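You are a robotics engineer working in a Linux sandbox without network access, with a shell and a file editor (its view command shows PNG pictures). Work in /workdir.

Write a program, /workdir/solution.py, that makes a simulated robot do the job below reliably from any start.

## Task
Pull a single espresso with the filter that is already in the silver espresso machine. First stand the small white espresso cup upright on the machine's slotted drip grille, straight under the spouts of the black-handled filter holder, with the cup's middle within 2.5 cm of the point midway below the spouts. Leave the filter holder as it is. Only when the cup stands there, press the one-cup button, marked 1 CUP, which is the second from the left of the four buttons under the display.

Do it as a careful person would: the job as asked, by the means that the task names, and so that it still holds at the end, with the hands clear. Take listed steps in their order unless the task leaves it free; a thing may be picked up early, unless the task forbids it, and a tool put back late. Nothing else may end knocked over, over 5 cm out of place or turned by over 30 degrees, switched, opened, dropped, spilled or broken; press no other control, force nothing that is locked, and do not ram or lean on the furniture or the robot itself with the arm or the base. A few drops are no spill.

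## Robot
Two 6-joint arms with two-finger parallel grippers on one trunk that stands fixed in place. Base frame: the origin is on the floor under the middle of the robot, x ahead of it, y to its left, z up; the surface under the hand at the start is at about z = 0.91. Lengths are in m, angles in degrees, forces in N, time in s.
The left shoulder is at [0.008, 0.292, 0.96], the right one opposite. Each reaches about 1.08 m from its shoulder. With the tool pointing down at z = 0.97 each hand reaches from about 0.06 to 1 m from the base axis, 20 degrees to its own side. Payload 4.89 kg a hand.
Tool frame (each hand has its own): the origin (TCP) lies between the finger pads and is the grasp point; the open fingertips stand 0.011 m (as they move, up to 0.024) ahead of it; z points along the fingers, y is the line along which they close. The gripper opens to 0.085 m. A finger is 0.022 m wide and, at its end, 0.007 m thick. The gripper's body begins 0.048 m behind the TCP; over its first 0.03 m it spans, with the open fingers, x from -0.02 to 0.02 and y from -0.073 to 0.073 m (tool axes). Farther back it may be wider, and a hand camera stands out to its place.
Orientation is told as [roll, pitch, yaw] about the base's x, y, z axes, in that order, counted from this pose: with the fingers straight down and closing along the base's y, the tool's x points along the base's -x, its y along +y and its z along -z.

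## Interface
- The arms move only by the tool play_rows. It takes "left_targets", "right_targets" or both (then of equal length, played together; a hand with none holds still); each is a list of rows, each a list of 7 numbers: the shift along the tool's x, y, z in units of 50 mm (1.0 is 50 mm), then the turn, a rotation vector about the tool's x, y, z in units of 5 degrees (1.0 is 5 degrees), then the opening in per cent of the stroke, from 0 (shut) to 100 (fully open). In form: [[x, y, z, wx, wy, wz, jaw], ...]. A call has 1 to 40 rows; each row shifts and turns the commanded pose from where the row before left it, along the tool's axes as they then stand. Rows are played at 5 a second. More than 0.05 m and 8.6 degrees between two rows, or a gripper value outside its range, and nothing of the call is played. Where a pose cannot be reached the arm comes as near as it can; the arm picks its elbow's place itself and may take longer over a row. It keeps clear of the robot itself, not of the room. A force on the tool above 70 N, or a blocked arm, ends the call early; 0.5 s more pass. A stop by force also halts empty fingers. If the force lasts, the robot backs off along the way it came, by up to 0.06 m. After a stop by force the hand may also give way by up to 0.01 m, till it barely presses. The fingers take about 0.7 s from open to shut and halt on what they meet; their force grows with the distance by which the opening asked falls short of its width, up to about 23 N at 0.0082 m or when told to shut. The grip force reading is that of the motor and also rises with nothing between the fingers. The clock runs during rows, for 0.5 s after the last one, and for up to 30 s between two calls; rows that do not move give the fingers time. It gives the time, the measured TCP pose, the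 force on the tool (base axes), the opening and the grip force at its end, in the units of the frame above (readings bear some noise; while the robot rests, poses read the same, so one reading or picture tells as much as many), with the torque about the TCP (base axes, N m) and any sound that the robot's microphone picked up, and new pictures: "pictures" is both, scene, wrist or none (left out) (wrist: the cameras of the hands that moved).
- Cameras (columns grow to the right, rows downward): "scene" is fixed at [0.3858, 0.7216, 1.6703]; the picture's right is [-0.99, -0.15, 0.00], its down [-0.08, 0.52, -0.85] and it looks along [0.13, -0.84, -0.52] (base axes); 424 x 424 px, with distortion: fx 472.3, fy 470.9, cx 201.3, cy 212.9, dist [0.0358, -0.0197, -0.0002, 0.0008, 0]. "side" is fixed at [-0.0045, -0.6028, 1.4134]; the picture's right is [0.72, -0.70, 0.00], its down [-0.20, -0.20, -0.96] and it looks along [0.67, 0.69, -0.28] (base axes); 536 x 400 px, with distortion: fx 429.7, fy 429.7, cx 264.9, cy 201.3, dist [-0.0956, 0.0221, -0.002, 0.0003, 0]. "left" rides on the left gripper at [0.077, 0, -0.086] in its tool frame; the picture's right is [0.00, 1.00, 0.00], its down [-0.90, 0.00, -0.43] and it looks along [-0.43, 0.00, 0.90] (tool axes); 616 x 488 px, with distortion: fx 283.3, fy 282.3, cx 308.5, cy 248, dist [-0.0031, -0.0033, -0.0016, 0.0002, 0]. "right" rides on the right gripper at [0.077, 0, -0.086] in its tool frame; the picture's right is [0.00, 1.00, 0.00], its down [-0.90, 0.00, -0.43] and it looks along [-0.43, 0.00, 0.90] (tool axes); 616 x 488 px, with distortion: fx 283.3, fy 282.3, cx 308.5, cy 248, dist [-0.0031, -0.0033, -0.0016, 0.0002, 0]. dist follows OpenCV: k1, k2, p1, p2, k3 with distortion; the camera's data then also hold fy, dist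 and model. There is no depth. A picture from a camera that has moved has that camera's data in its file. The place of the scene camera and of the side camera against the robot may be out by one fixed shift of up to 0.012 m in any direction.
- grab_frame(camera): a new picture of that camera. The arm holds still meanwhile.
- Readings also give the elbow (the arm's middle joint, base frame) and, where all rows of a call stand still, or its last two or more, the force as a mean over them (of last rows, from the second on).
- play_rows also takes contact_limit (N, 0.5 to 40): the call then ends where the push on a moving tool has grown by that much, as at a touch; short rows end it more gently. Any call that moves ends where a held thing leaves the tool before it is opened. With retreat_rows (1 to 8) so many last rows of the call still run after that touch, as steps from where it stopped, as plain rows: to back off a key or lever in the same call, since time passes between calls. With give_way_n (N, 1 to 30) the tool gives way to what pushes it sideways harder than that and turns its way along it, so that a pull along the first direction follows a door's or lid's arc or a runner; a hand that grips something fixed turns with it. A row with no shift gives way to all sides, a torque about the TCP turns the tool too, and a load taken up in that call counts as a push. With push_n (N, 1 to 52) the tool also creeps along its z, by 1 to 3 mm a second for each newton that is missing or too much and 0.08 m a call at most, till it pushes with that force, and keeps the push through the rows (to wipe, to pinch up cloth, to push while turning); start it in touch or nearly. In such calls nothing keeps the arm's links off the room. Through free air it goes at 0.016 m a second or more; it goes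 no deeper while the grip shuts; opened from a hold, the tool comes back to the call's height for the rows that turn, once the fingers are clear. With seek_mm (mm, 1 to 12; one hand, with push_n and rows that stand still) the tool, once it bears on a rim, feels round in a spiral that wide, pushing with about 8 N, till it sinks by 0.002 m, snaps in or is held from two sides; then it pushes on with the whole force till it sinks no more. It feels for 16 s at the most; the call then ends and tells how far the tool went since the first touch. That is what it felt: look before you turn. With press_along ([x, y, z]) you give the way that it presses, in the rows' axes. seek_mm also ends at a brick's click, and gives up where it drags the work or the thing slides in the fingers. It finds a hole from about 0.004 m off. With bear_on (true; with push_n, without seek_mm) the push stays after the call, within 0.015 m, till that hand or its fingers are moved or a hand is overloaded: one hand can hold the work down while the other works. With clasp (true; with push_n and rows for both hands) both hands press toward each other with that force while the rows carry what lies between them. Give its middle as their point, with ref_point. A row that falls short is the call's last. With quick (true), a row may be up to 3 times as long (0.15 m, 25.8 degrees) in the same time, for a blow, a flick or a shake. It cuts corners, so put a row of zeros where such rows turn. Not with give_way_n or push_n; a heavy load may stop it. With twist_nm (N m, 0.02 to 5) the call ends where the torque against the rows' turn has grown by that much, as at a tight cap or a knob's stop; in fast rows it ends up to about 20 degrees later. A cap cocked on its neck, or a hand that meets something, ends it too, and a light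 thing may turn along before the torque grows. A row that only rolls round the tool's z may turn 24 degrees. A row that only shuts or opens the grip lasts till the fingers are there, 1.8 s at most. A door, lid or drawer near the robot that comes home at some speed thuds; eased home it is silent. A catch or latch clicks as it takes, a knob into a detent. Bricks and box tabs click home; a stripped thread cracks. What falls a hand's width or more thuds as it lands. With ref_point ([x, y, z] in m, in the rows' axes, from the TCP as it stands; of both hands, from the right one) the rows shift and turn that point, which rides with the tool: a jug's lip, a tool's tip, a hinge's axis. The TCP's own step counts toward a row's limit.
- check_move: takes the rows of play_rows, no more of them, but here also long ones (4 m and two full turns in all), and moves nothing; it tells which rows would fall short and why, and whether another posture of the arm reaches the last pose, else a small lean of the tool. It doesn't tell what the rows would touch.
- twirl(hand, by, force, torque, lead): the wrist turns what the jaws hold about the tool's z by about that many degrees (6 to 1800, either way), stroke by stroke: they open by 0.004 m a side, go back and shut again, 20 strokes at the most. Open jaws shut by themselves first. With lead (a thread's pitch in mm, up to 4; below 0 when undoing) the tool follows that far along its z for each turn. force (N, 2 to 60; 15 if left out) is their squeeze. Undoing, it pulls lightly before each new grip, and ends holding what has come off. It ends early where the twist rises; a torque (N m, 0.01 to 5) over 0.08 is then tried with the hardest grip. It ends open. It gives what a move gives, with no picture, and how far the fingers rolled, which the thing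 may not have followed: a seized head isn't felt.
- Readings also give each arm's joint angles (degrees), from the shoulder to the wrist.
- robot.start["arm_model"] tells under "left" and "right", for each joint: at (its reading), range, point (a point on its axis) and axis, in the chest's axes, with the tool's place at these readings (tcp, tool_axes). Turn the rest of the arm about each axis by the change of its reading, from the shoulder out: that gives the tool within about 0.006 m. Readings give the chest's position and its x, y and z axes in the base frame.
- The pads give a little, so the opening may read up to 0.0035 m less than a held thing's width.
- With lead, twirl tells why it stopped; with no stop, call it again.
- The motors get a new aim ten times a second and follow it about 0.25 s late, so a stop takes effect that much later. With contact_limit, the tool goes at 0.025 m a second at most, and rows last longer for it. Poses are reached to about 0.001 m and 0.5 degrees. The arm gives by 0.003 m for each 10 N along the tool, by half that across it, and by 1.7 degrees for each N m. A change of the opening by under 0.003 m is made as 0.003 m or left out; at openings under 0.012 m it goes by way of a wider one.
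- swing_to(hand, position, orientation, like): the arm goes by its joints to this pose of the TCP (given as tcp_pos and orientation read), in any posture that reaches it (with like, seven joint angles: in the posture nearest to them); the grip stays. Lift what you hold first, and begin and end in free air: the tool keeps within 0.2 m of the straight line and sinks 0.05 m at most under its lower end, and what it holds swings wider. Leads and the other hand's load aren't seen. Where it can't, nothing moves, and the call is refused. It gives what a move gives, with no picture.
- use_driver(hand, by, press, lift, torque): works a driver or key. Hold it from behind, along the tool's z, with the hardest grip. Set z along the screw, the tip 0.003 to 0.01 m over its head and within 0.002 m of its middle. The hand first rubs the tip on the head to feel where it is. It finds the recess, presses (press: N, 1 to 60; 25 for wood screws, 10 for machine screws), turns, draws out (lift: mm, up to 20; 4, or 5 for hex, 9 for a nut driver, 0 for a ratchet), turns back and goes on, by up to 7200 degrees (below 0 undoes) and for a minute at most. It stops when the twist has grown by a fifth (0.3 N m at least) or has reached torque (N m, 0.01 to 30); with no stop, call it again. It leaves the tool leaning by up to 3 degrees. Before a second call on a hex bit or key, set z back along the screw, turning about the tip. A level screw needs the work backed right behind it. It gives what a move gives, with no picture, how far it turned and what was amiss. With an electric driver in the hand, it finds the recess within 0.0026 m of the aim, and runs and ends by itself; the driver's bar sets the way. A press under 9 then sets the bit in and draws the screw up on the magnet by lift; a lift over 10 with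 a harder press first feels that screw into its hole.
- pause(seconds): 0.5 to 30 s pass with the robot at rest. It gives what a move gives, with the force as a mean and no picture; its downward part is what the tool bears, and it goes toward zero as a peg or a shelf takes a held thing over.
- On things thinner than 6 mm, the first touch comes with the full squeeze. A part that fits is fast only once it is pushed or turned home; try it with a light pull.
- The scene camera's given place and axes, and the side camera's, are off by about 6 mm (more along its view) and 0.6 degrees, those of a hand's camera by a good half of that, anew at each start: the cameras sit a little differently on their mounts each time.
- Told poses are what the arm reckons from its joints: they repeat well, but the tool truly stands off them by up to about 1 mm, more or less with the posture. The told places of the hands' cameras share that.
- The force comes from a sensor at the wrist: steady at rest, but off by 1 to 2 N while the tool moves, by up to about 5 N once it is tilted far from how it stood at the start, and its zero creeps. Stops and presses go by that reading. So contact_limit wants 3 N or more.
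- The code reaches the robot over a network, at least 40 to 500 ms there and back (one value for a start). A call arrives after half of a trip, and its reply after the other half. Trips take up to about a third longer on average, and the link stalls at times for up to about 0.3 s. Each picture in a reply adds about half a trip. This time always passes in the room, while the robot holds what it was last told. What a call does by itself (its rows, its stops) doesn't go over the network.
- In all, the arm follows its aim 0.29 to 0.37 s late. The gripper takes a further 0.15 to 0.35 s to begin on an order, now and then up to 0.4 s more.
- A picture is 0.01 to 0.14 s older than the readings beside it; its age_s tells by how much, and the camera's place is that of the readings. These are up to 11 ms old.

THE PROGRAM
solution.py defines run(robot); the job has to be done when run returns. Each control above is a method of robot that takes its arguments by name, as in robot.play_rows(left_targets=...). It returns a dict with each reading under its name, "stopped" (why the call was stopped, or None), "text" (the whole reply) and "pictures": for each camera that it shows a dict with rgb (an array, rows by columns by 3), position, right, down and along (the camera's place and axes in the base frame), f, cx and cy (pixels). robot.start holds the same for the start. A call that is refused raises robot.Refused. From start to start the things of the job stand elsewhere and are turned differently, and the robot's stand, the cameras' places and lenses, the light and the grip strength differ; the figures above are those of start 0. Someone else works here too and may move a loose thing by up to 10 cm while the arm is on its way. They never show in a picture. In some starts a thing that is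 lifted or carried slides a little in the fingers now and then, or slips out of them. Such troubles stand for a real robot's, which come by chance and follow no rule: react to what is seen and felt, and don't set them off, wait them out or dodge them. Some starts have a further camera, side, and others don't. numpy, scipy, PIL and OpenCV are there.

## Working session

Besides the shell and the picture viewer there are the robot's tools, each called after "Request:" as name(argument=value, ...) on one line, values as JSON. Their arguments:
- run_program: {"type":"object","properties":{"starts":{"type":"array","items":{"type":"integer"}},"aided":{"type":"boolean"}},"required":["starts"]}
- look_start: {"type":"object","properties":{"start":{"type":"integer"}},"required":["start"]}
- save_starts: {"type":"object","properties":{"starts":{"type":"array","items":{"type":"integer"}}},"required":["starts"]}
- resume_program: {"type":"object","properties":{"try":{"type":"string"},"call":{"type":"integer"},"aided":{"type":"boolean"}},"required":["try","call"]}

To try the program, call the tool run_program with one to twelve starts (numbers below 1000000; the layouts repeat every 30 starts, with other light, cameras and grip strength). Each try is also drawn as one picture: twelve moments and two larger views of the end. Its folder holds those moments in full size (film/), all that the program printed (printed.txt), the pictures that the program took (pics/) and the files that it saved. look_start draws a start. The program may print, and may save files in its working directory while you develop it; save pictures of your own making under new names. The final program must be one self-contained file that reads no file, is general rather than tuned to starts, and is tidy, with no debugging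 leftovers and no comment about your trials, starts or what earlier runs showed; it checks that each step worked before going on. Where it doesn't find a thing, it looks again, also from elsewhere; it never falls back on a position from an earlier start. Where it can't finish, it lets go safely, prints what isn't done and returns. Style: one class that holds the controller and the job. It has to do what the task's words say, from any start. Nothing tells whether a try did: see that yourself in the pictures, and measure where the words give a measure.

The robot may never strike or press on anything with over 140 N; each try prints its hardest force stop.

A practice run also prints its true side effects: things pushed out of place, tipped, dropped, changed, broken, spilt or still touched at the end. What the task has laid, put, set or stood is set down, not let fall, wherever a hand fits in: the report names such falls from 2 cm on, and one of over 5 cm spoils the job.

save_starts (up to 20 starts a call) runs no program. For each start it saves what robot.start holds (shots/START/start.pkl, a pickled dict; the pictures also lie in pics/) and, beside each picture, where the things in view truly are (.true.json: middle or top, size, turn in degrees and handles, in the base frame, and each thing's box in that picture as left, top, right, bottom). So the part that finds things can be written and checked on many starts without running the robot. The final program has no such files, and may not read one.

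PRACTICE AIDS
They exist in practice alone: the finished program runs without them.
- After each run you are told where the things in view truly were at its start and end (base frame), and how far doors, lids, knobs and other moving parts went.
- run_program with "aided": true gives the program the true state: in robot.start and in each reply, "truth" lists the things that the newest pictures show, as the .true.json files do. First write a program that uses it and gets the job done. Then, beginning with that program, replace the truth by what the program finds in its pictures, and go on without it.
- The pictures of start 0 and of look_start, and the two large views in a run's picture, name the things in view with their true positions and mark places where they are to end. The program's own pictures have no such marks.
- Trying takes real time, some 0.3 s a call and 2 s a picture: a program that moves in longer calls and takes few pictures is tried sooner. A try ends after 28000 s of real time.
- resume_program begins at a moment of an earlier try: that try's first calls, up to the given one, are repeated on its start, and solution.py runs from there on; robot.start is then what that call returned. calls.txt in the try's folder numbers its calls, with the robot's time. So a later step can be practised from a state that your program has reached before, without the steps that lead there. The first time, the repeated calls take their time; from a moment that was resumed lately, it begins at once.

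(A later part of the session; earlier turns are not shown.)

```bash
cd /workdir; cat dev/core.py
```

```text
"""Stands the espresso cup under the machine's spouts and presses 1 CUP.

The right arm does the job, guided by its own camera. Lengths are in metres and angles in
degrees; a heading is an angle about the vertical, counted from the base's x axis.
"""
import itertools
from types import SimpleNamespace

import cv2
import numpy as np
from scipy.spatial.transform import Rotation

UP = np.array([0.0, 0.0, 1.0])
FINGERS_DOWN = np.diag([-1.0, 1.0, -1.0])

# Shape of the cup, from the middle of its foot; the tables hold (radius, height).
RIM_RADIUS, RIM_HEIGHT, RIM_ROUNDING = 0.02875, 0.054, 0.00215
CUP_WALL = np.array([[0.017, 0.0], [0.0203, 0.005], [0.0244, 0.012], [0.0282, 0.02],
                     [0.0299, 0.03], [0.0304, 0.041], [0.03085, 0.052]])
HANDLE_ARC = np.array([[0.034, 0.0475], [0.037, 0.0485], [0.04, 0.0485], [0.043, 0.048],
                       [0.046, 0.0465], [0.049, 0.044]])

# Shape of the machine, as (inward, left, up) from the spot on the grille below the spouts.
BUTTON_ROW = np.array([-0.081, 0.0, 0.24])
BUTTONS_LEFT = (0.051, 0.017, -0.017, -0.051)
DISPLAY = np.array([-0.081, 0.027, 0.285])
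GRILLE_HOLES = np.array([[-0.0142, 0.0187, -0.002], [-0.0142, -0.0209, -0.002]])
GRILLE_HEIGHT = 0.051
SPOUT_LINE = 75.0

# The cup goes in along a lane between the filter holder's handle and the steam wand.
LANE = 28.0
DIP = 14.0
SIDE_GRIP_HEIGHT, TOP_GRIP_HEIGHT = 0.043, 0.04
CARRY_HEIGHT = 0.026
STAGE = (-0.385, -0.03)

# Hand poses relative to the machine: (inward, left, up), then heading, dip and roll.
SURVEY_POSES = [((-0.243, -0.07, 0.211), 15, 0, -35), ((-0.243, 0.05, 0.211), -5, 0, 35),
                ((-0.203, 0.0, 0.191), 0, -8, 0), ((-0.223, -0.12, 0.271), 30, 14, 0),
                ((-0.283, -0.02, 0.141), 5, 0, 0)]
GRILLE_POSES = [((-0.09, -0.048, 0.048), LANE, DIP, 0), ((-0.16, -0.03, 0.055), 5, DIP, 0)]

# Both streams land in the cup only if it is this near the spot, along and across the spouts.
TOLERANCE = np.array([0.0013, 0.003])


# ---------------------------------------------------------------- geometry

def unit(vectors):
    return vectors / np.linalg.norm(vectors, axis=-1, keepdims=True)


def wrap(angle):
    return (angle + 180) % 360 - 180


def heading(angle):
    angle = np.radians(angle)
    return np.stack([np.cos(angle), np.sin(angle), 0 * angle], -1)


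def heading_of(vector):
    return np.degrees(np.arctan2(vector[1], vector[0]))


def turned(axis, angle):
    return Rotation.from_euler(axis, angle, degrees=True).as_matrix()


def pointing(yaw, dip, roll=0.0):
    """Tool axes with the fingers along a heading, dipped below level, the camera on top."""
    return turned("z", yaw) @ turned("y", dip + 90) @ turned("z", roll + 180)


def can_point(tcp, yaw):
    """Whether the right arm can hold the level hand here, its shoulder clear of the counter."""
    wrist = (tcp - 0.235 * heading(yaw))[:2] - (0.06, -0.42)
    radius = np.linalg.norm(wrist)
    if radius < 0.23:
        return False
    shoulder = heading_of(wrist) - np.degrees(np.arcsin(0.133 / radius))
    return shoulder > -5 and abs(shoulder - yaw) < 45


def meet(origins, points):
    """The point nearest to the lines from origins through points, and its largest miss."""
    origins = np.array(origins)
    along = unit(np.array(points) - origins)
    across = np.eye(3) - along[:, :, None] * along[:, None, :]
    point = np.linalg.solve(across.sum(0), np.einsum("nij,nj->i", across, origins))
    return point, np.linalg.norm(np.einsum("nij,nj->ni", across, point - origins), axis=1).max()


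# ---------------------------------------------------------------- pictures

def camera_pose(picture, mount):
    """Place and axes of a camera that sits off its told pose by mount (shift, rotation)."""
    axes = Rotation.from_matrix([picture[k] for k in ("right", "down", "along")]).as_matrix()
    return (np.array(picture["position"]) + mount[:3] @ axes,
            Rotation.from_rotvec(mount[3:]).as_matrix().T @ axes)


def make_view(picture, mount):
    origin, axes = camera_pose(picture, mount)
    rgb = np.ascontiguousarray(picture["rgb"])
    grey = cv2.cvtColor(rgb, cv2.COLOR_RGB2GRAY)
    smooth = cv2.GaussianBlur(rgb.astype(np.float32) / 255, (0, 0), 0.7)
    lab = cv2.cvtColor(smooth, cv2.COLOR_RGB2Lab) * np.float32([1, 1.5, 1.5])
    lens = np.array([[picture["f"], 0, picture["cx"]],
                     [0, picture.get("fy", picture["f"]), picture["cy"]], [0, 0, 1.0]])
    return SimpleNamespace(
        picture=picture, origin=origin, axes=axes, lens=lens,
        dist=np.array(picture.get("dist", np.zeros(5)), float),
        grey=grey, shade=np.log(grey.astype(np.float32) + 25), lab=lab,
        gx=cv2.Sobel(lab, -1, 1, 0, scale=1 / 8), gy=cv2.Sobel(lab, -1, 0, 1, scale=1 / 8))


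def project(view, points):
    local = (points - view.origin) @ view.axes.T
    depth = np.maximum(local[..., 2], 1e-3)
    x, y = local[..., 0] / depth, local[..., 1] / depth
    k1, k2, p1, p2, k3 = view.dist
    r2 = np.minimum(x * x + y * y, 4)
    radial = 1 + r2 * (k1 + r2 * (k2 + r2 * k3))
    bent = np.stack([x * radial + 2 * p1 * x * y + p2 * (r2 + 2 * x * x),
                     y * radial + 2 * p2 * x * y + p1 * (r2 + 2 * y * y)], -1)
    return bent * np.diag(view.lens)[:2] + view.lens[:2, 2]


def sample(image, pixels, mode=cv2.INTER_LINEAR):
    return cv2.remap(image, pixels.astype(np.float32), None, mode)


def grid(half_width, half_height, step):
    counts = round(half_width / step), round(half_height / step)
    return np.meshgrid(*(np.arange(-n, n + 1) * step for n in counts))


def flatten(view, image, centre, plane, half_size, step):
    """The image as it lies on a plane, given by its right and down directions."""
    a, b = grid(*half_size, step)
    return sample(image, project(view, centre + a[..., None] * plane[0] + b[..., None] * plane[1]))


def peak_offset(before, peak, after):
    return np.clip(0.5 * (before - after) / np.minimum(before - 2 * peak + after, -1e-9), -1, 1)


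def match(view, pattern, step, centre, plane, reach):
    """Likeness and place of a pattern on a plane, within reach (right, down) of centre."""
    pattern = cv2.GaussianBlur(pattern.astype(np.float32), (0, 0), 1.2)
    half_size = np.array(pattern.shape[::-1]) // 2 * step + reach
    flat = flatten(view, view.shade, centre, plane, half_size, step)
    score = cv2.matchTemplate(flat, pattern, cv2.TM_CCOEFF_NORMED)
    inner = score[1:-1, 1:-1]
    row, col = np.add(np.unravel_index(inner.argmax(), inner.shape), 1)
    right = col + peak_offset(*score[row, col - 1:col + 2]) - score.shape[1] // 2
    down = row + peak_offset(*score[row - 1:row + 2, col]) - score.shape[0] // 2
    return score[row, col], centre + step * (right * plane[0] + down * plane[1])


# ---------------------------------------------------------------- the camera's mount

def find_features(view):
    """Directions (camera axes), descriptors and sizes of the features above the fingers."""
    mask = np.zeros_like(view.grey)
    mask[:int(0.59 * len(mask))] = 255
    sift = cv2.SIFT_create(1500, contrastThreshold=0.015, enable_precise_upscale=True)
    keys, descriptors = sift.detectAndCompute(view.grey, mask)
    flat = cv2.undistortPoints(np.array([[key.pt] for key in keys]), view.lens, view.dist)[:, 0]
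    return SimpleNamespace(
        rays=np.c_[flat, np.ones(len(flat))], sizes=np.array([key.size for key in keys]),
        looks=np.sqrt(descriptors / np.maximum(descriptors.sum(1, keepdims=True), 1e-6)))


def link_features(views, features):
    """Groups of (view, feature) that show the same point."""
    rays = [unit(found.rays @ view.axes) for view, found in zip(views, features)]
    parent = {}

    def root(node):
        while parent.setdefault(node, node) != node:
            node = parent[node]
        return node

    for i, j in itertools.combinations(range(len(views)), 2):
        base = unit(views[j].origin - views[i].origin)
        possible = np.abs(unit(np.cross(base, rays[i])) @ rays[j].T) < 0.03
        possible &= (rays[i] @ base)[:, None] > rays[j] @ base - 0.03
        likeness = np.where(possible, features[i].looks @ features[j].looks.T, 0)
        partner = likeness.argmax(1)
        second, best = np.partition(likeness, -2, axis=1)[:, -2:].T
        mutual = likeness.argmax(0)[partner] == np.arange(len(partner))
        for k in np.flatnonzero(mutual & (best > 0.9) & (1 - best < 0.5 * (1 - second))):
            parent[root((i, k))] = root((j, partner[k]))
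    groups = {}
    for node in list(parent):
        groups.setdefault(root(node), []).append(node)
    return [group for group in groups.values() if len(dict(group)) == len(group)]


def calibrate_mount(views):
    """Bundle adjustment for the hand camera's true mount; also counts the points that agree."""
    features = [find_features(view) for view in views]
    groups = link_features(views, features)
    n, m = len(groups), len(views)
    if n == 0:
        return np.zeros(6), 0
    rays, weight = np.zeros((n, m, 3)) + UP, np.zeros((n, m))
    for k, group in enumerate(groups):
        for i, index in group:
            rays[k, i] = features[i].rays[index]
            weight[k, i] = (views[i].lens[0, 0] / max(0.3, features[i].sizes[index] / 10)) ** 2
    seen = weight > 0
    points = np.array([meet([views[i].origin for i, _ in group],
                            [views[i].origin + rays[k, i] @ views[i].axes for i, _ in group])[0]
                       for k, group in enumerate(groups)])

    # Unknowns: the mount, then a small error of each view's told pose.
    x = np.zeros(6 + 6 * m)
    prior = np.repeat([0.005, 0.01] + [0.0002, 0.0005] * m, 3) ** -2.0
    spread = np.concatenate([np.tile(np.eye(6), (m, 1, 1)), np.eye(6 * m).reshape(m, 6, -1)], 2)
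    valid = np.ones(n, bool)
    for softness in np.maximum(20 * 0.6 ** np.arange(25), 1.5):
        poses = [camera_pose(view.picture, mount) for view, mount in zip(views, spread @ x)]
        origins, axes = map(np.array, zip(*poses))
        local = np.einsum("vij,nvj->nvi", axes, points[:, None] - origins)
        valid &= (~seen | (local[..., 2] > 0.08) & (local[..., 2] < 1.5)).all(1)
        depth = np.maximum(local[..., 2:], 0.05)
        flat = local[..., :2] / depth
        miss = rays[..., :2] - flat
        error = ((miss ** 2).sum(2) * weight).sum(1) / (2 * seen.sum(1) - 3)
        scale = (np.sqrt(weight) * (valid / (1 + error / softness ** 2))[:, None])[..., None]
        slope = np.concatenate([np.broadcast_to(np.eye(2), (n, m, 2, 2)), -flat[..., None]], 3)
        slope *= (scale / depth)[..., None]
        by_pose = np.concatenate([-slope, np.cross(slope, local[:, :, None])], 3)
        by_x = (by_pose @ spread).reshape(n, 2 * m, -1)
        by_point = (slope @ axes).reshape(n, 2 * m, 3)
        miss = (miss * scale).reshape(n, 2 * m, 1)
        back = by_point.transpose(0, 2, 1)
        solve_point = np.linalg.solve(back @ by_point + 1e-3 * np.eye(3), back)
        reduced = (by_x - by_point @ (solve_point @ by_x)).reshape(-1, len(x))
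        change = np.linalg.solve(reduced.T @ reduced + np.diag(prior),
                                 reduced.T @ miss.ravel() - prior * x)
        points += (solve_point @ (miss - by_x @ change[:, None]))[..., 0]
        x += change
    return x[:6], int((valid & (error < 4)).sum())


# ---------------------------------------------------------------- seeing the machine

def box(a, b, width, height):
    return (np.abs(a) < width / 2) & (np.abs(b) < height / 2)


def front_plane(yaw):
    return heading(yaw - 90), -UP


def find_panel(view):
    """Rough middle of the button row and the machine's heading, or None."""
    step, above_row = 0.002, 0.027
    a, b = grid(0.068, 0.046, step)
    a_display, b_display = a + 0.027, b + 0.017
    pattern = 2.0 * box(a_display, b_display, 0.055, 0.013)
    pattern -= 1.2 * box(a_display, b_display, 0.07, 0.037)
    pattern += 0.4 * (np.hypot(a - 0.04, b_display) < 0.022)
    pattern -= sum(box(a + left, b - above_row, 0.021, 0.015) for left in BUTTONS_LEFT)
    gaze = heading_of(view.axes[2])
    found = [(*match(view, pattern, step, view.origin + far * (heading(gaze) - 0.2 * UP),
                     front_plane(yaw), (0.8 * far, 0.45 * far)), yaw)
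             for yaw in gaze + np.arange(-30, 31, 15) for far in np.geomspace(0.2, 0.7, 40)]
    score, middle, yaw = max(found, key=lambda item: item[0])
    return (middle - above_row * UP, yaw) if score > 0.65 else None


def find_buttons(views, middle, yaw):
    """The four buttons from left to right and the machine's heading, or None."""
    step = 0.0005
    a, b = grid(0.016, 0.013, step)
    pattern = 0.5 * box(a, b, 0.017, 0.004) - box(a, b, 0.021, 0.015)
    buttons = middle + np.outer(BUTTONS_LEFT, heading(yaw + 90))
    for reach in (0.013, 0.005):
        sure = True
        for k in range(len(buttons)):
            scores, places = zip(*(match(view, pattern, step, buttons[k], front_plane(yaw), reach)
                                   for view in views))
            buttons[k], miss = meet([view.origin for view in views], places)
            sure &= np.median(scores) > 0.5 and miss < 0.004
        yaw = heading_of(np.array(BUTTONS_LEFT) @ buttons) - 90
    gaps = np.linalg.norm(np.diff(buttons, axis=0), axis=1)
    even = np.allclose(gaps, -np.diff(BUTTONS_LEFT), atol=0.002)
    return (buttons, yaw) if sure and even else None


def find_spot(view, guess, yaw):
    """The spot below the spouts, measured from the grille's two round holes, or None."""
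    step = 0.0004
    radius = np.hypot(*grid(0.0084, 0.0084, step))
    holes = GRILLE_HOLES @ turned("z", yaw).T
    scores, places = zip(*(match(view, radius > 0.0053, step, guess + hole, np.eye(3), 0.009)
                           for hole in holes))
    spots = np.array(places) - holes
    sure = min(scores) > 0.5 and np.linalg.norm(spots[0] - spots[1]) < 0.002
    return spots.mean(0) if sure else None


# ---------------------------------------------------------------- seeing the cup

def cup_outline(view, foot, axis):
    """Points and outward normals of the cup's outline, and their part.

    Part 0 is the far side of the rim, 1 the inner edge of its near side, 2 the wall.
    """
    height = (view.origin - foot) @ axis
    toward = view.origin - foot - height * axis
    plane = np.array([unit(toward), np.cross(axis, unit(toward))])
    outward = heading(np.arange(0, 360, 6))[:, :2] @ plane
    rim = foot + RIM_HEIGHT * axis + RIM_RADIUS * outward
    normal = unit(np.cross(np.cross(axis, outward), view.origin - rim))
    facing = (unit(view.origin - rim) * outward).sum(1)
    far, near = facing < -0.03, facing > -0.1
    points = [(rim + RIM_ROUNDING * normal)[far], (rim - RIM_ROUNDING * normal)[near]]
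    normals = [normal[far], -normal[near]]

    z = np.arange(0.008, 0.051, 0.003)
    radius = np.interp(z, CUP_WALL[:, 1], CUP_WALL[:, 0])
    flare = np.gradient(radius, z)
    cosine = (radius - flare * (z - height)) / np.linalg.norm(toward)
< truncated lines 332-514 >
...stopped"] and np.linalg.norm(self.pose(hand)[0] - tcp) < 0.01

    def move(self, tcp, axes=None, **options):
        """A move through what must be free air."""
        if not self.reach(tcp, axes, **options):
            raise RuntimeError(self.readings["stopped"] or "a pose is out of reach")

    def set_jaws(self, opening):
        self.jaws["right"] = opening
        self.reach(rest=4)

    def look(self):
        self.readings.update(self.robot.pause(seconds=0.5))
        return make_view(self.robot.grab_frame(camera="right")["pictures"]["right"], self.mount)

    def set_posture(self, level):
        """Flips the wrist, high over the counter, between fingers down and hand level."""
        if level == self.level:
            return
        postures = {False: ([0.42, -0.1, 1.28], FINGERS_DOWN, [25, 0, 0, 70, 70, 90, 25]),
                    True: ([0.48, -0.08, 1.22], pointing(18, 10), [30, 0, 0, 100, 0, -100, 0])}
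        self.move(*postures[self.level][:2])
        tcp, axes, joints = postures[level]
        angles = Rotation.from_matrix(axes @ FINGERS_DOWN).as_euler("xyz", degrees=True)
        self.readings.update(self.robot.swing_to(
            hand="right", position=tcp, orientation=angles.tolist(), like=joints))
        if np.linalg.norm(self.pose()[0] - tcp) > 0.01:
            raise RuntimeError("the wrist could not be flipped")
        self.level = level

    def at(self, inward, left, up):
        """A place given relative to the machine."""
        return self.spot + turned("z", self.yaw) @ (inward, left, up)

    def outside(self, point):
        """How far in front of the spot a point lies."""
        return (self.spot - point) @ heading(self.yaw)

    def surface_below(self, point):
        return self.spot[2] - (GRILLE_HEIGHT if self.outside(point) > 0.11 else 0)

    def look_from(self, place, yaw, dip, roll):
        self.move(self.at(*place), pointing(self.yaw + yaw, dip, roll))
        return self.look()

    def withdraw(self):
        """Takes the empty hand out from under the machine, then up."""
        tcp, axes = self.pose()
        if self.level and self.spot is not None and self.outside(tcp) < 0.21:
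            ahead = heading(heading_of(axes[:, 2]))
            tcp = tcp - ahead * (0.22 - self.outside(tcp)) / (ahead @ heading(self.yaw))
            self.move(tcp + 0.005 * UP)
        self.move([*tcp[:2], max(tcp[2], 1.08)])

    # ------------------------------------------------------------ the machine

    def survey_machine(self):
        """Finds the buttons and the spot, and calibrates the hand's camera on the way."""
        self.move([0.36, 0.26, 1.48], hand="left")
        self.set_posture(level=True)
        for tcp, yaw in (([0.48, -0.03, 1.2], 10), ([0.44, -0.12, 1.25], -15),
                         ([0.44, 0.0, 1.25], 40), ([0.4, -0.08, 1.15], 15)):
            self.move(tcp, pointing(yaw, 0))
            if self.measure_panel(self.look()) and self.measure_spot():
                return
        raise RuntimeError("its buttons and grille were not seen")

    def measure_panel(self, first_view):
        panel = find_panel(first_view)
        if panel is None:
            return False
        self.place_machine(*panel)
        views = [self.look_from(*pose) for pose in SURVEY_POSES]
        mount, agreeing = calibrate_mount(
            [make_view(view.picture, np.zeros(6)) for view in [first_view] + views])
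        found = find_buttons([make_view(view.picture, mount) for view in views], *panel)
        if agreeing < 60 or found is None:
            return False
        buttons, yaw = found
        self.mount, self.button = mount, buttons[1]
        self.place_machine(buttons.mean(0), yaw)
        return True

    def place_machine(self, button_row, yaw):
        self.spot, self.yaw = button_row - turned("z", yaw) @ BUTTON_ROW, yaw

    def measure_spot(self):
        """Notes where the spot appears from the very poses that will later judge the cup."""
        self.move(self.at(-0.26, -0.04, 0.08), pointing(self.yaw + 5, DIP))
        self.spot_in_views = [find_spot(self.look_from(*pose), self.spot, self.yaw)
                              for pose in GRILLE_POSES[::-1]][::-1]
        self.withdraw()
        return all(spot is not None for spot in self.spot_in_views)

    # ------------------------------------------------------------ the cup

    def stand_cup(self):
        counter = self.at(-0.38, 0, -GRILLE_HEIGHT)
        cup = find_cup(make_view(self.robot.start["pictures"]["right"], self.mount), counter, 0.4)
        for _ in range(10):
            cup = cup or self.search_cup(counter)
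            yaw = self.side_heading(cup)
            if yaw is None:
                cup = self.turn_cup(cup)
                continue
            cup = self.bring_cup(cup, yaw)
            if cup and np.linalg.norm(cup.foot - self.spot) < 0.015 and self.centre_cup(cup):
                return
            self.withdraw()
        raise RuntimeError("the cup kept slipping or moving away")

    def search_cup(self, counter):
        """Looks at the grille and over the counter from several places until the cup shows."""
        if self.level:
            view = self.look_from((-0.25, -0.1, 0.09), LANE - 8, DIP, 0)
            for foot in rim_places(view, self.at(-0.04, -0.02, 0), 0.08, 4):
                cup = cup_near(view, foot, UP, 0.001, 1.0)
                if cup and cup.score > 0.7 and self.outside(cup.foot) < 0.11:
                    cup.handle = self.yaw + LANE
                    return cup
        self.set_posture(level=False)
        for tcp in ([0.34, -0.1, 1.28], [0.5, -0.1, 1.28], [0.42, -0.28, 1.25],
                    [0.42, 0.06, 1.25], [0.28, -0.12, 1.2]):
            self.move(tcp, FINGERS_DOWN)
            cup = find_cup(self.look(), counter, 0.4)
            if cup:
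                return cup
        raise RuntimeError("no upright cup is to be seen on the counter")

    def side_heading(self, cup):
        """The best heading for a grasp from the side with the handle out of the way, or None."""
        lane = self.yaw + LANE
        if self.outside(cup.foot) < 0.11:
            return lane
        choices = []
        for yaw in lane + np.arange(-28, 33, 2):
            away, toward = abs(wrap(cup.handle - yaw)), abs(wrap(cup.handle - yaw - 180))
            reachable = can_point(cup.foot, yaw) and can_point(cup.foot - 0.09 * heading(yaw), yaw)
            if reachable and (away < 40 or toward < 15):
                choices.append((0.3 * abs(yaw - lane) + min(0.5 * away, 2 * toward + 5), yaw))
        return min(choices)[1] if choices else None

    def see_again(self, cup):
        """The standing cup, measured anew from where the hand is; None if it has gone."""
        view = self.look()
        foot = next(rim_places(view, cup.foot, 0.012, 1))
        seen = cup_near(view, cup.foot) or cup_near(view, foot)
        if seen is None or np.linalg.norm(seen.foot - cup.foot) > 0.015:
            return None
        seen.handle = cup.handle
        return seen

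    def turn_cup(self, cup):
        """Takes the cup from above and stands it where the level hand can take it.

        Like every step with the cup, it returns the cup as last seen, or None if it is gone.
        """
        if self.outside(cup.foot) < 0.25:
            raise RuntimeError("the cup stands where neither grasp fits")
        self.set_posture(level=False)
        self.move(cup.foot + 0.16 * UP, FINGERS_DOWN)
        cup = find_cup(self.look(), cup.foot, 0.02)
        if cup is None:
            return None
        turn = wrap(self.yaw + LANE - cup.handle)
        yaw = min(cup.handle + np.array([0, -180, 180]), key=lambda a: max(abs(a), abs(a + turn)))
        turn = np.clip(yaw + turn, -120, 120) - yaw
        self.move(cup.foot + 0.1 * UP, turned("z", yaw) @ FINGERS_DOWN)
        cup = self.see_again(cup)
        if cup and self.grasp(cup, cup.foot + TOP_GRIP_HEIGHT * UP):
            if self.lift(CARRY_HEIGHT):
                self.carry(self.at(*STAGE, CARRY_HEIGHT - GRILLE_HEIGHT), turn)
            cup = self.set_down()
        tcp = self.pose()[0]
        self.move([*tcp[:2], 1.03])
        self.move([*tcp[:2], 1.1], FINGERS_DOWN)
        return cup and find_cup(self.look(), cup.foot, 0.1)

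    def bring_cup(self, cup, yaw):
        """Takes the cup from the side and carries it down the lane onto the spot."""
        self.set_posture(level=True)
        ahead, lane = heading(yaw), heading(self.yaw + LANE)
        on_grille = self.outside(cup.foot) < 0.11
        back, height = (0.2, 0.06) if on_grille else (0.09, 0.1)
        self.move(cup.foot - back * ahead + height * UP, pointing(yaw, DIP))
        cup = self.see_again(cup)
        if not (cup and self.reach(cup.foot - 0.07 * ahead + SIDE_GRIP_HEIGHT * UP,
                                   contact_limit=5)):
            return None
        cup = self.see_again(cup)
        if not (cup and self.grasp_from_side(cup, yaw)):
            return None
        if on_grille:
            arrived = self.lift(0.008)
        else:
            low = (CARRY_HEIGHT - GRILLE_HEIGHT) * UP
            arrived = (self.lift(CARRY_HEIGHT)
                       and self.carry(self.spot - 0.25 * lane + low, self.yaw + LANE - yaw)
                       and self.carry(self.spot - 0.18 * lane + 0.012 * UP)
                       and self.carry(self.spot - 0.08 * lane + 0.012 * UP))
        if arrived:
            return self.place(self.spot_in_views[0])
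        return self.set_down()

    def place(self, goal):
        hovering = self.carry(goal + 0.007 * UP, contact_limit=5)
        return self.set_down(goal if hovering else None)

    def centre_cup(self, cup):
        """Checks the cup against the spot and shifts it until it is centred."""
        lane = self.yaw + LANE
        for _ in range(5):
            seen = [cup_near(self.look_from(*pose), [*cup.foot[:2], spot[2]], UP, 0.0003, 0.1)
                    for pose, spot in zip(GRILLE_POSES, self.spot_in_views)]
            if not all(seen):
                return False
            miss = np.mean([fit.foot - spot for fit, spot in zip(seen, self.spot_in_views)], 0)
            if (np.abs(miss @ turned("z", self.yaw + SPOUT_LINE))[:2] < TOLERANCE).all():
                return True
            self.look_from(*GRILLE_POSES[0])
            if not self.grasp_from_side(cup, lane):
                return False
            goal = self.cup_in_hand().foot - miss * (1, 1, 0)
            cup = self.place(goal) if self.lift(0.006) else self.set_down()
            if cup is None:
                return False
        raise RuntimeError("the cup could not be centred under the spouts")

    # ------------------------------------------------------------ holding the cup

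    def grasp_from_side(self, cup, yaw):
        return self.grasp(cup, cup.foot - 0.004 * heading(yaw) + SIDE_GRIP_HEIGHT * UP)

    def grasp(self, cup, tcp):
        """Puts the open fingers round the cup and shuts them; tells whether it is held."""
        start = self.pose()[0]
        if not self.reach(tcp, contact_limit=5):
            self.move(start)
            return False
        self.hold(cup, cup.handle)
        self.set_jaws(0)
        if self.check_hold():
            return True
        self.held = None
        self.set_jaws(100)
        return False

    def hold(self, cup, handle):
        tcp, axes = self.pose()
        self.held = np.array([cup.foot - tcp, cup.axis, heading(handle)]) @ axes

    def cup_in_hand(self):
        tcp, axes = self.pose()
        offset, axis, handle = self.held @ axes.T
        return SimpleNamespace(foot=tcp + offset, axis=axis, handle=heading_of(handle))

    def check_hold(self):
        """Measures how the cup sits in the fingers; tells whether it is fit to be carried."""
        if self.readings["right_width"] < 0.052:
            return False
        expected = self.cup_in_hand()
        cup = cup_near(self.look(), expected.foot, expected.axis,
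                       slides=(0, -0.005, 0.005, -0.01, 0.01, -0.015, -0.02, -0.025))
        if cup is None:
            return False
        self.hold(cup, expected.handle)
        grip_height = self.pose()[0][2] - cup.foot[2]
        return 0.031 < grip_height < 0.05 and cup.axis[2] > np.cos(np.radians(8))

    def lift(self, height):
        return self.carry(self.cup_in_hand().foot + height * UP)

    def carry(self, goal, turn=0.0, **limits):
        """Takes the cup's foot to goal in short legs; stops as soon as the hold is poor."""
        start, axes = self.cup_in_hand().foot, self.pose()[1]
        legs = int(np.linalg.norm(goal - start) / 0.11) + 1
        for share in np.arange(1, legs + 1) / legs:
            now = turned("z", share * turn) @ axes
            tcp = start + share * (goal - start) - now @ self.held[0]
            arrived = self.reach(tcp, now, step=0.025, **limits)
            if not (self.check_hold() and arrived):
                return False
        return True

    def set_down(self, goal=None):
        """Lowers the cup until it stands, at goal or right below, and lets it go."""
        cup = self.cup_in_hand()
        if self.readings["right_width"] > 0.052:
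            foot = np.array([*cup.foot[:2], self.surface_below(cup.foot)]) if goal is None else goal
            tcp = self.pose()[0] + foot - cup.foot
            if cup.foot[2] - foot[2] > 0.002 and self.reach(tcp + 0.002 * UP, contact_limit=4):
                self.reach(tcp - 0.003 * UP, step=0.002, contact_limit=3)
            cup = self.cup_in_hand()
        self.held = None
        self.set_jaws(100)
        cup.foot[2] = self.surface_below(cup.foot)
        return self.see_again(cup)

    # ------------------------------------------------------------ brewing

    def read_display(self):
        view = self.look()
        return flatten(view, view.grey, self.at(*DISPLAY), front_plane(self.yaw),
                       (0.03, 0.012), 0.001).ravel()

    def brew(self):
        inward = heading(self.yaw)
        self.withdraw()
        self.move(self.at(-0.25, -0.02, 0.2), pointing(self.yaw, 0))
        self.set_jaws(0)
        self.move(self.button - 0.14 * inward)
        idle = self.read_display()
        for force in (6, 15, 40):
            self.move(self.button - 0.04 * inward)
            self.reach(self.button - 0.012 * inward, step=0.003, contact_limit=force)
            self.move(self.button - 0.14 * inward)
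            shown = self.read_display()
            if np.corrcoef(idle, shown)[0, 1] < 0.8:
                break
        else:
            raise RuntimeError("the display did not answer the press")
        for _ in range(20):
            self.robot.pause(seconds=3)
            before, shown = shown, self.read_display()
            if np.corrcoef(before, shown)[0, 1] > 0.99:
                return
        raise RuntimeError("the display is still counting")


def run(robot):
    EspressoJob(robot).run()
```

```bash
cd /workdir; cat dev/tail.py; cat dev/mk.sh; cat dev/ana2.py; ls runs | tail -20
```

```text
# ---- development only
def run(robot):
    import pickle, sys, traceback
    log = []
    class Tap:
        Refused = robot.Refused
        start = robot.start
        def __getattr__(self, name):
            def call(**kw):
                r = getattr(robot, name)(**kw)
                d = {k: v for k, v in r.items() if k != 'pictures'}
                d['pictures'] = {c: {**p, 'rgb': cv2.imencode('.png', p['rgb'])[1]} for c, p in r.get('pictures', {}).items()}
                st = []; f = sys._getframe(1)
                while f and f.f_code.co_name != 'run': st.append(f.f_code.co_name); f = f.f_back
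                log.append((name, st[::-1], d)); return r
            return call
    notes = []
    def spy(name):
        fn = globals()[name]
        def w(*a, **k):
            r = fn(*a, **k); notes.append((len(log), name, r)); return r
        globals()[name] = w
    for n in ('calibrate_mount', 'find_panel', 'find_buttons', 'find_spot', 'cup_near', 'find_cup'): spy(n)
    job = EspressoJob(Tap())
    ev = []
    def spym(name):
        fn = getattr(job, name)
        def w(*a, **k):
            r = fn(*a, **k)
            if name == 'check_hold':
                if not r: ev.append('poor')
            else: ev.append(name.split('_')[0] + ('' if r else '-'))
            return r
        setattr(job, name, w)
    for n in ('search_cup', 'turn_cup', 'bring_cup', 'centre_cup', 'place', 'check_hold'): spym(n)
    try: job.run()
    except Exception: print(traceback.format_exc()[-900:])
    finally:
        print(' '.join(ev), 't', job.readings['time'])
        s = {k: v for k, v in robot.start.items() if k != 'pictures'}
        s['pictures'] = {'right': {**robot.start['pictures']['right'], 'rgb': cv2.imencode('.png', robot.start['pictures']['right']['rgb'])[1]}}
        pickle.dump(dict(start=s, log=log, notes=notes, job={k: v for k, v in vars(job).items() if k in ('mount', 'spot', 'yaw', 'button', 'spot_in_views')}), open('log.pkl', 'wb'))
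cd /workdir; cat dev/core.py dev/tail.py > solution.py; python -m py_compile solution.py
from ana import *
import os
U=core.turned('z',75)
A=[]
for pre in sys.argv[1:]:
  for r in sorted(glob.glob(f'/workdir/runs/{pre}_start*'),key=lambda s:int(s.split('start')[1])):
    r=os.path.basename(r); D=load(r); J=D['job']; L=D['log']
    ch=[x for i,n,x in D['notes'] if n=='cup_near' and 'look_from' in L[i-1][1] and 'centre_cup' in L[i-1][1]]
    rel=[x for i,n,x in D['notes'] if n=='cup_near' and 'place' in L[i-1][1] and 'see_again' in L[i-1][1]]
    hov=[x for i,n,x in D['notes'] if n=='cup_near' and 'place' in L[i-1][1] and 'check_hold' in L[i-1][1]]
    if len(ch)<2: print(r,'no check'); continue
    m=[(c.foot-s)@U*1000 for c,s in zip(ch[-2:],J['spot_in_views'][::1])]
    m0=np.mean([(c.foot-s)@U*1000 for c,s in zip(ch[:2],J['spot_in_views'])],0)
    T=D['T'][-1]; ct=cupt(T)
    tr=(ct[0]-T['brewing spot']['top'])@U*1000 if ct else np.zeros(3)
    rd=[core.flatten(v:=core.make_view(pic(D,i),J['mount']),v.grey,J['spot']+core.DISPLAY,core.front_plane(J['yaw']),(.03,.012),.001).ravel() for i,(n,st,d) in enumerate(L) if n=='grab_frame' and 'read_display' in st]
    hs=[x.score for i,n,x in D['notes'] if n=='cup_near' and x is not None]
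    print(r[4:],'first',m0[:2],'G1',m[0][:2],'G2',m[1][:2],'true',tr[:2],'G1-rel',((ch[-2].foot-rel[-1].foot)@U*1000)[:2] if rel[-1] else None,'sc %.2f %.2f'%(hov[-1].score if hov[-1] else 0,rel[-1].score if rel[-1] else 0),'disp',' '.join('%.3f'%np.corrcoef(a,b)[0,1] for a,b in zip(rd,rd[1:])))
    A.append(np.r_[m0[:2],(m[0]-tr)[:2],(m[1]-tr)[:2],tr[:2]])
A=np.array(A); np.set_printoptions(precision=2); print('first, G1-true, G2-true, true',A.mean(0),A.std(0))
011_start13
011_start14
011_start2
011_start22
011_start3
011_start5
011_start6
011_start7
011_start9
012_start13
012_start2
012_start22
013_start15
013_start16
013_start17
013_start18
013_start3
013_start5
013_start6
013_start9
```

```bash
cd /workdir; sed -n 312,520p dev/core.py
```

```text
    """Points and outward normals of the cup's outline, and their part.

    Part 0 is the far side of the rim, 1 the inner edge of its near side, 2 the wall.
    """
    height = (view.origin - foot) @ axis
    toward = view.origin - foot - height * axis
    plane = np.array([unit(toward), np.cross(axis, unit(toward))])
    outward = heading(np.arange(0, 360, 6))[:, :2] @ plane
    rim = foot + RIM_HEIGHT * axis + RIM_RADIUS * outward
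    normal = unit(np.cross(np.cross(axis, outward), view.origin - rim))
    facing = (unit(view.origin - rim) * outward).sum(1)
    far, near = facing < -0.03, facing > -0.1
    points = [(rim + RIM_ROUNDING * normal)[far], (rim - RIM_ROUNDING * normal)[near]]
    normals = [normal[far], -normal[near]]

    z = np.arange(0.008, 0.051, 0.003)
    radius = np.interp(z, CUP_WALL[:, 1], CUP_WALL[:, 0])
    flare = np.gradient(radius, z)
    cosine = (radius - flare * (z - height)) / np.linalg.norm(toward)
    z, radius, flare, cosine = (a[np.abs(cosine) < 0.9, None] for a in (z, radius, flare, cosine))
    for side in (1, -1):
        outward = cosine * plane[0] + side * np.sqrt(1 - cosine ** 2) * plane[1]
        points.append(foot + z * axis + radius * outward)
        normals.append(unit(outward - flare * axis))
    return np.vstack(points), np.vstack(normals), np.repeat([0, 1, 2, 2], list(map(len, points)))


def find_edges(view, points, normals, part, reach):
    """For each outline point: the way to the best edge, its clearness, and pixels per metre."""
    pixels = project(view, points)
    tangents = np.cross(unit(points - view.origin), normals)
    along = unit(project(view, points + 1e-4 * tangents) - pixels)
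    across = along[:, ::-1] * (1, -1)
    zoom = ((project(view, points + 1e-4 * normals) - pixels) * across).sum(1) / 1e-4
    across, zoom = across * np.sign(zoom)[:, None], np.abs(zoom)
    width = np.clip(reach * np.median(zoom), 1.2, 15)
    steps = np.arange(-np.ceil(2 * width), np.ceil(2 * width) + 0.1, 0.5)
    probes = pixels[:, None] + steps[:, None] * across[:, None]
    gx, gy = (sum(sample(image, probes + k * along[:, None], cv2.INTER_CUBIC)
                  for k in (-1, 0, 1)) / 3 for image in (view.gx, view.gy))
    rise = gx * across[:, None, :1] + gy * across[:, None, 1:]
    clutter = ((gx * along[:, None, :1] + gy * along[:, None, 1:]) ** 2).sum(2)
    darkening = np.maximum(-rise[..., 0], 0)
    strength = np.where(part[:, None] == 1, darkening, np.linalg.norm(rise, axis=2))
    clear = np.maximum(strength ** 2 - 2 * clutter, 0) / (strength ** 2 + clutter + 0.64)
    clear *= (strength > np.roll(strength, 1, 1)) & (strength >= np.roll(strength, -1, 1))
    merit = clear * np.sqrt(strength) * np.exp(-0.5 * (steps / width) ** 2)
    rows, best = np.arange(len(points)), merit[:, 1:-1].argmax(1) + 1
    offset = steps[best] + 0.5 * peak_offset(*(strength[rows, best + k] for k in (-1, 0, 1)))
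    return offset / zoom, clear[rows, best], zoom


def fit_cup(view, foot, axis, height_slack, lean_slack):
    """Fits the outline from a nearby pose; the score is the share of the rim that is seen."""
    first_axis = axis
    middle = first_middle = foot + RIM_HEIGHT * axis
    prior = np.array([0.01, 0.01, height_slack, *np.radians([lean_slack] * 2)]) ** -2
    for reach in np.maximum(0.003 * 0.75 ** np.arange(11), 0.0005):
        points, normals, part = cup_outline(view, middle - RIM_HEIGHT * axis, axis)
        offset, clear, zoom = find_edges(view, points, normals, part, reach)
        noise = np.hypot(0.4 / zoom, 0.00015)
        misfit = (offset / np.maximum(reach / 2, 1.5 * noise)) ** 2
        weight = clear * np.where(part == 2, 0.1, 0.25) / (noise * (1 + misfit)) ** 2
        slope = np.c_[normals, np.cross(points - middle, normals)[:, :2]]
        drift = np.r_[middle - first_middle, np.cross(first_axis, axis)[:2]]
        change = np.linalg.solve(slope.T * weight @ slope + np.diag(prior),
                                 slope.T @ (weight * offset) - prior * drift)
        middle = middle + change[:3]
        axis = Rotation.from_rotvec([*change[3:], 0]).apply(axis)
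    return SimpleNamespace(foot=middle - RIM_HEIGHT * axis, axis=axis,
                           score=(clear / (1 + misfit ** 2))[part < 2].mean())


def cup_near(view, foot, axis=UP, height_slack=0.01, lean_slack=6.0, slides=(0.0,)):
    """The cup close to a pose, or slid up or down from it by one of slides; else None."""
    ahead = heading(heading_of(foot - view.origin))
    side = np.cross(UP, ahead)
    shifts = [0 * UP, 0.004 * side, -0.004 * side, 0.005 * ahead, -0.005 * ahead]
    fits = []
    for shift, slide in itertools.product(shifts, slides):
        fits.append(fit_cup(view, foot + shift + slide * UP, axis, height_slack, lean_slack))
        if fits[-1].score > 0.78:
            break
    best = max(fits, key=lambda fit: fit.score)
    return best if best.score > 0.5 else None


def rim_places(view, centre, reach, count):
    """Foot positions, on centre's level, under the best rings of the rim's size."""
    step, half = 0.0015, reach + 0.04
    flat = flatten(view, view.lab, centre + RIM_HEIGHT * UP, np.eye(3), (half, half), step)
    gx, gy = cv2.Sobel(flat, -1, 1, 0, scale=1 / 8), cv2.Sobel(flat, -1, 0, 1, scale=1 / 8)
    xx, yy, xy = (cv2.GaussianBlur(p.sum(2), (0, 0), 0.8) for p in (gx * gx, gy * gy, gx * gy))
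    a, b = grid(0.036, 0.036, step)
    ring = np.exp(-0.5 * ((np.hypot(a, b) - RIM_RADIUS) / 0.0025) ** 2 + 2j * np.arctan2(b, a))
    score = (cv2.filter2D((xx - yy) / (xx + yy + 1), -1, ring.real)
             + cv2.filter2D(2 * xy / (xx + yy + 1), -1, ring.imag))
    a, b = grid(half, half, step)
    score[np.maximum(np.abs(a), np.abs(b)) > reach] = -np.inf
    for _ in range(count):
        best = score.argmax()
        yield centre + (a.flat[best], b.flat[best], 0)
        score[np.hypot(a - a.flat[best], b - b.flat[best]) < 0.015] = -np.inf


def find_handle(view, foot):
    """The heading of the handle, seen from above, and how far it stands out from the rest."""
    angles = np.arange(0.0, 360, 2)
    outward, side = heading(angles), heading(angles + 90)
    rim = foot + RIM_RADIUS * outward + (RIM_HEIGHT + 0.001) * UP
    china = np.median(sample(view.lab, project(view, rim)[None])[0], 0)
    spine = foot + HANDLE_ARC[:, :1, None] * outward + HANDLE_ARC[:, 1:, None] * UP
    sight = spine - view.origin
    on_rim = view.origin + sight * (foot[2] + RIM_HEIGHT - view.origin[2]) / sight[..., 2:]
    visible = np.linalg.norm((on_rim - foot)[..., :2], axis=2) > RIM_RADIUS + 0.004

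    def colour(offset):
        return sample(view.lab, project(view, spine + offset * side))

    def contrast(first, second):
        return np.linalg.norm((colour(first) - colour(second)) * (1, 2, 2), axis=2)

    unlike = np.linalg.norm(((colour(-0.002) + colour(0.002)) / 2 - china) * (1, 3, 3), axis=2)
    rough = contrast(-0.002, 0.002)
    edges = np.array([contrast(0.003, 0.0085), contrast(-0.003, -0.0085)])
    evidence = (edges / (edges + rough + 10)).mean(0) / (1 + (unlike / 20) ** 2)
    score = (evidence * visible).sum(0) / (visible.sum(0) + 1)
    score = np.mean([np.roll(score, k) for k in range(-2, 3)], 0)
    best = angles[score.argmax()]
    return wrap(best), score.max() - score[np.abs(wrap(angles - best)) > 25].max()


def find_cup(view, centre, reach):
    """The upright cup with its handle's heading, seen from above, or None."""
    found = []
    for foot in rim_places(view, centre, reach, 5):
        cup = fit_cup(view, foot, UP, 0.01, 2.0)
        if cup.score > 0.6 and abs(cup.foot[2] - centre[2] - 0.004) < 0.016:
            cup.handle, standout = find_handle(view, cup.foot)
            found.append((standout, cup))
    standout, cup = max(found, key=lambda item: item[0], default=(0, None))
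    return cup if standout > 0.1 else None


# ---------------------------------------------------------------- the job

class EspressoJob:
    def __init__(self, robot):
        self.robot = robot
        self.readings = dict(robot.start)
        self.jaws = {"left": 100, "right": 100}
        self.mount = np.zeros(6)
        self.level = False      # the wrist's posture: hand level, or fingers down
        self.spot = None
        self.yaw = None
        self.button = None
        self.spot_in_views = []
        self.held = None        # the cup's pose in the tool's axes while it is gripped

    def run(self):
        steps = [("finding the machine", self.survey_machine),
                 ("standing the cup under the spouts", self.stand_cup),
                 ("pulling the espresso with the 1 CUP button", self.brew)]
        for index, (_, step) in enumerate(steps):
            try:
                step()
            except (RuntimeError, self.robot.Refused) as trouble:
                print(f"Not done: {', '.join(name for name, _ in steps[index:])} ({trouble}).")
                self.give_up()
                return
        print("Done: the cup stands under the spouts and one espresso is pulled.")

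    def give_up(self):
        try:
            if self.held is not None:
                self.set_down()
            self.withdraw()
        except (RuntimeError, self.robot.Refused) as trouble:
            print(f"The hand could not be drawn clear ({trouble}).")

    # ------------------------------------------------------------ moving and looking

    def pose(self, hand="right"):
        turn = Rotation.from_euler("xyz", self.readings[hand + "_orientation"], degrees=True)
        return np.array(self.readings[hand + "_tcp_pos"]), turn.as_matrix() @ FINGERS_DOWN

    def reach(self, tcp=None, axes=None, hand="right", step=0.035, rest=0, **limits):
        """Moves in a straight line, then rests for some rows; tells whether it got there."""
        start, start_axes = self.pose(hand)
        tcp = start if tcp is None else np.array(tcp)
        axes = start_axes if axes is None else axes
        turn = Rotation.from_matrix(start_axes.T @ axes).as_rotvec(degrees=True)
        count = int(max(np.linalg.norm(tcp - start) / step, np.linalg.norm(turn) / 7)) + 1
        rows = []
        for k in range(count):
            now = start_axes @ Rotation.from_rotvec(turn * k / count, degrees=True).as_matrix()
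            rows.append([*((tcp - start) @ now / count / 0.05), *(turn / count / 5)])
        rows = [[*map(float, row), self.jaws[hand]] for row in rows + [[0] * 6] * rest]
        self.readings.update(heard=None)
        self.readings.update(
            self.robot.play_rows(**{hand + "_targets": rows}, pictures="none", **limits))
        return not self.readings["stopped"] and np.linalg.norm(self.pose(hand)[0] - tcp) < 0.01

    def move(self, tcp, axes=None, **options):
        """A move through what must be free air."""
        if not self.reach(tcp, axes, **options):
            raise RuntimeError(self.readings["stopped"] or "a pose is out of reach")

    def set_jaws(self, opening):
```

```bash
cd /workdir; cat dev/ana.py; cat dev/grid.py dev/show.py; ls runs/013_start3 runs/013_start3/pics | head -40
```

```text
import pickle,sys,glob,numpy as np,cv2
import core
from core import heading,UP
np.set_printoptions(precision=1,suppress=True,linewidth=200)
def load(r):
    D=pickle.load(open(f'/workdir/runs/{r}/log.pkl','rb')); T={t['name']:t for t in D['start'].get('truth',[])}; D['T']=[]
    for n,st,d in D['log']:
        T={**T,**{t['name']:t for t in d.get('truth',[])}}; D['T'].append(T)
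    return D
def pic(D,i):
    p=(D['log'][i][2] if i>=0 else D['start'])['pictures']['right']; return {**p,'rgb':cv2.imdecode(p['rgb'],1)}
def cupt(T):
    c=T.get('espresso cup')
    if c is None: return None
    return np.array(c['centre'])-.0106*heading(c['yaw'])-.028*UP,c['yaw'],c['tilt']
def timeline(r,lo=0,hi=999):
    D=load(r); notes={}
    for i,n,x in D['notes']: notes.setdefault(i-1,[]).append((n,x))
    for i,(n,st,d) in enumerate(D['log']):
        if 'right_tcp_pos' in d: last=d
        if not lo<=i<=hi: continue
        ct=cupt(D['T'][i]); o=[]
        if d.get('stopped'): o.append('STOP '+d['stopped'].split(':')[1][:28]+str(d.get('right_wrist_force')))
        if d.get('heard'): o.append(d['heard'])
        for nm,x in notes.get(i,[]):
            if nm in('cup_near','find_cup'):
                if x is None: o.append(nm+' None')
                else: o.append('%s %.2f foot %s gh %.1f tilt %.1f'%(nm[:5],x.score,x.foot*1000,1000*(last['right_tcp_pos'][2]-x.foot[2]),np.degrees(np.arccos(x.axis[2])))+(' err %s t%s'%((x.foot+.028*x.axis-ct[0]-.028*UP)*1000,ct[2]) if ct else ''))
            elif nm=='find_spot': o.append('spot %s'%(x if x is None else x*1000))
        if o: print(i,'/'.join(s[:9] for s in st[1:] if s not in('reach','look','<listcomp>','w','stand_cup','call')),'w%.1f'%(last['right_width']*1000),' | '.join(o))
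if __name__=='__main__': timeline(sys.argv[1],*map(int,sys.argv[2:]))
import sys, cv2, numpy as np
out=sys.argv[1]; n=int(sys.argv[2]); sc=float(sys.argv[3]); ims=[]
for f in sys.argv[4:]:
    im=cv2.imread(f); im=cv2.resize(im,(int(616*sc),int(488*sc)),interpolation=cv2.INTER_AREA if sc<1 else cv2.INTER_CUBIC); cv2.putText(im,f.split('/')[-3][-9:]+' '+f.split('/')[-1][:5],(5,18),0,0.55,(0,0,255),2); ims.append(im)
while len(ims)%n: ims.append(np.zeros_like(ims[0]))
cv2.imwrite(out,np.vstack([np.hstack(ims[i:i+n]) for i in range(0,len(ims),n)]))
import pickle,sys,numpy as np,cv2
# show.py out ncols scale run:idx[:cam] ...
out=sys.argv[1]; n=int(sys.argv[2]); sc=float(sys.argv[3]); ims=[]; C={}
for a in sys.argv[4:]:
    p=a.split(':'); f=p[0] if '_' in p[0] else '011_start'+p[0]
    if f not in C: C={f:pickle.load(open(f'/workdir/runs/{f}/log.pkl','rb'))}
    t,d=C[f][int(p[1])]; im=d['pictures'][p[2] if len(p)>2 else 'right']['rgb'][...,::-1]
    im=cv2.resize(im,(int(616*sc),int(488*sc)),interpolation=cv2.INTER_AREA if sc<1 else cv2.INTER_CUBIC); cv2.putText(im,a+' '+t,(5,18),0,0.55,(0,0,255),2); ims.append(im)
while len(ims)%n: ims.append(np.zeros_like(ims[0]))
cv2.imwrite(out,np.vstack([np.hstack(ims[i:i+n]) for i in range(0,len(ims),n)]))
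runs/013_start3:
calls.txt
film
film.png
log.pkl
pics
printed.txt
solution.py

runs/013_start3/pics:
000_left.json
000_left.png
000_right.json
000_right.png
000_scene.json
000_scene.png
000_side.json
000_side.png
007_right.json
007_right.png
011_right.json
011_right.png
015_right.json
015_right.png
018_right.json
018_right.png
022_right.json
022_right.png
025_right.json
025_right.png
030_right.json
030_right.png
033_right.json
033_right.png
043_right.json
043_right.png
046_right.json
046_right.png
051_right.json
051_right.png
```

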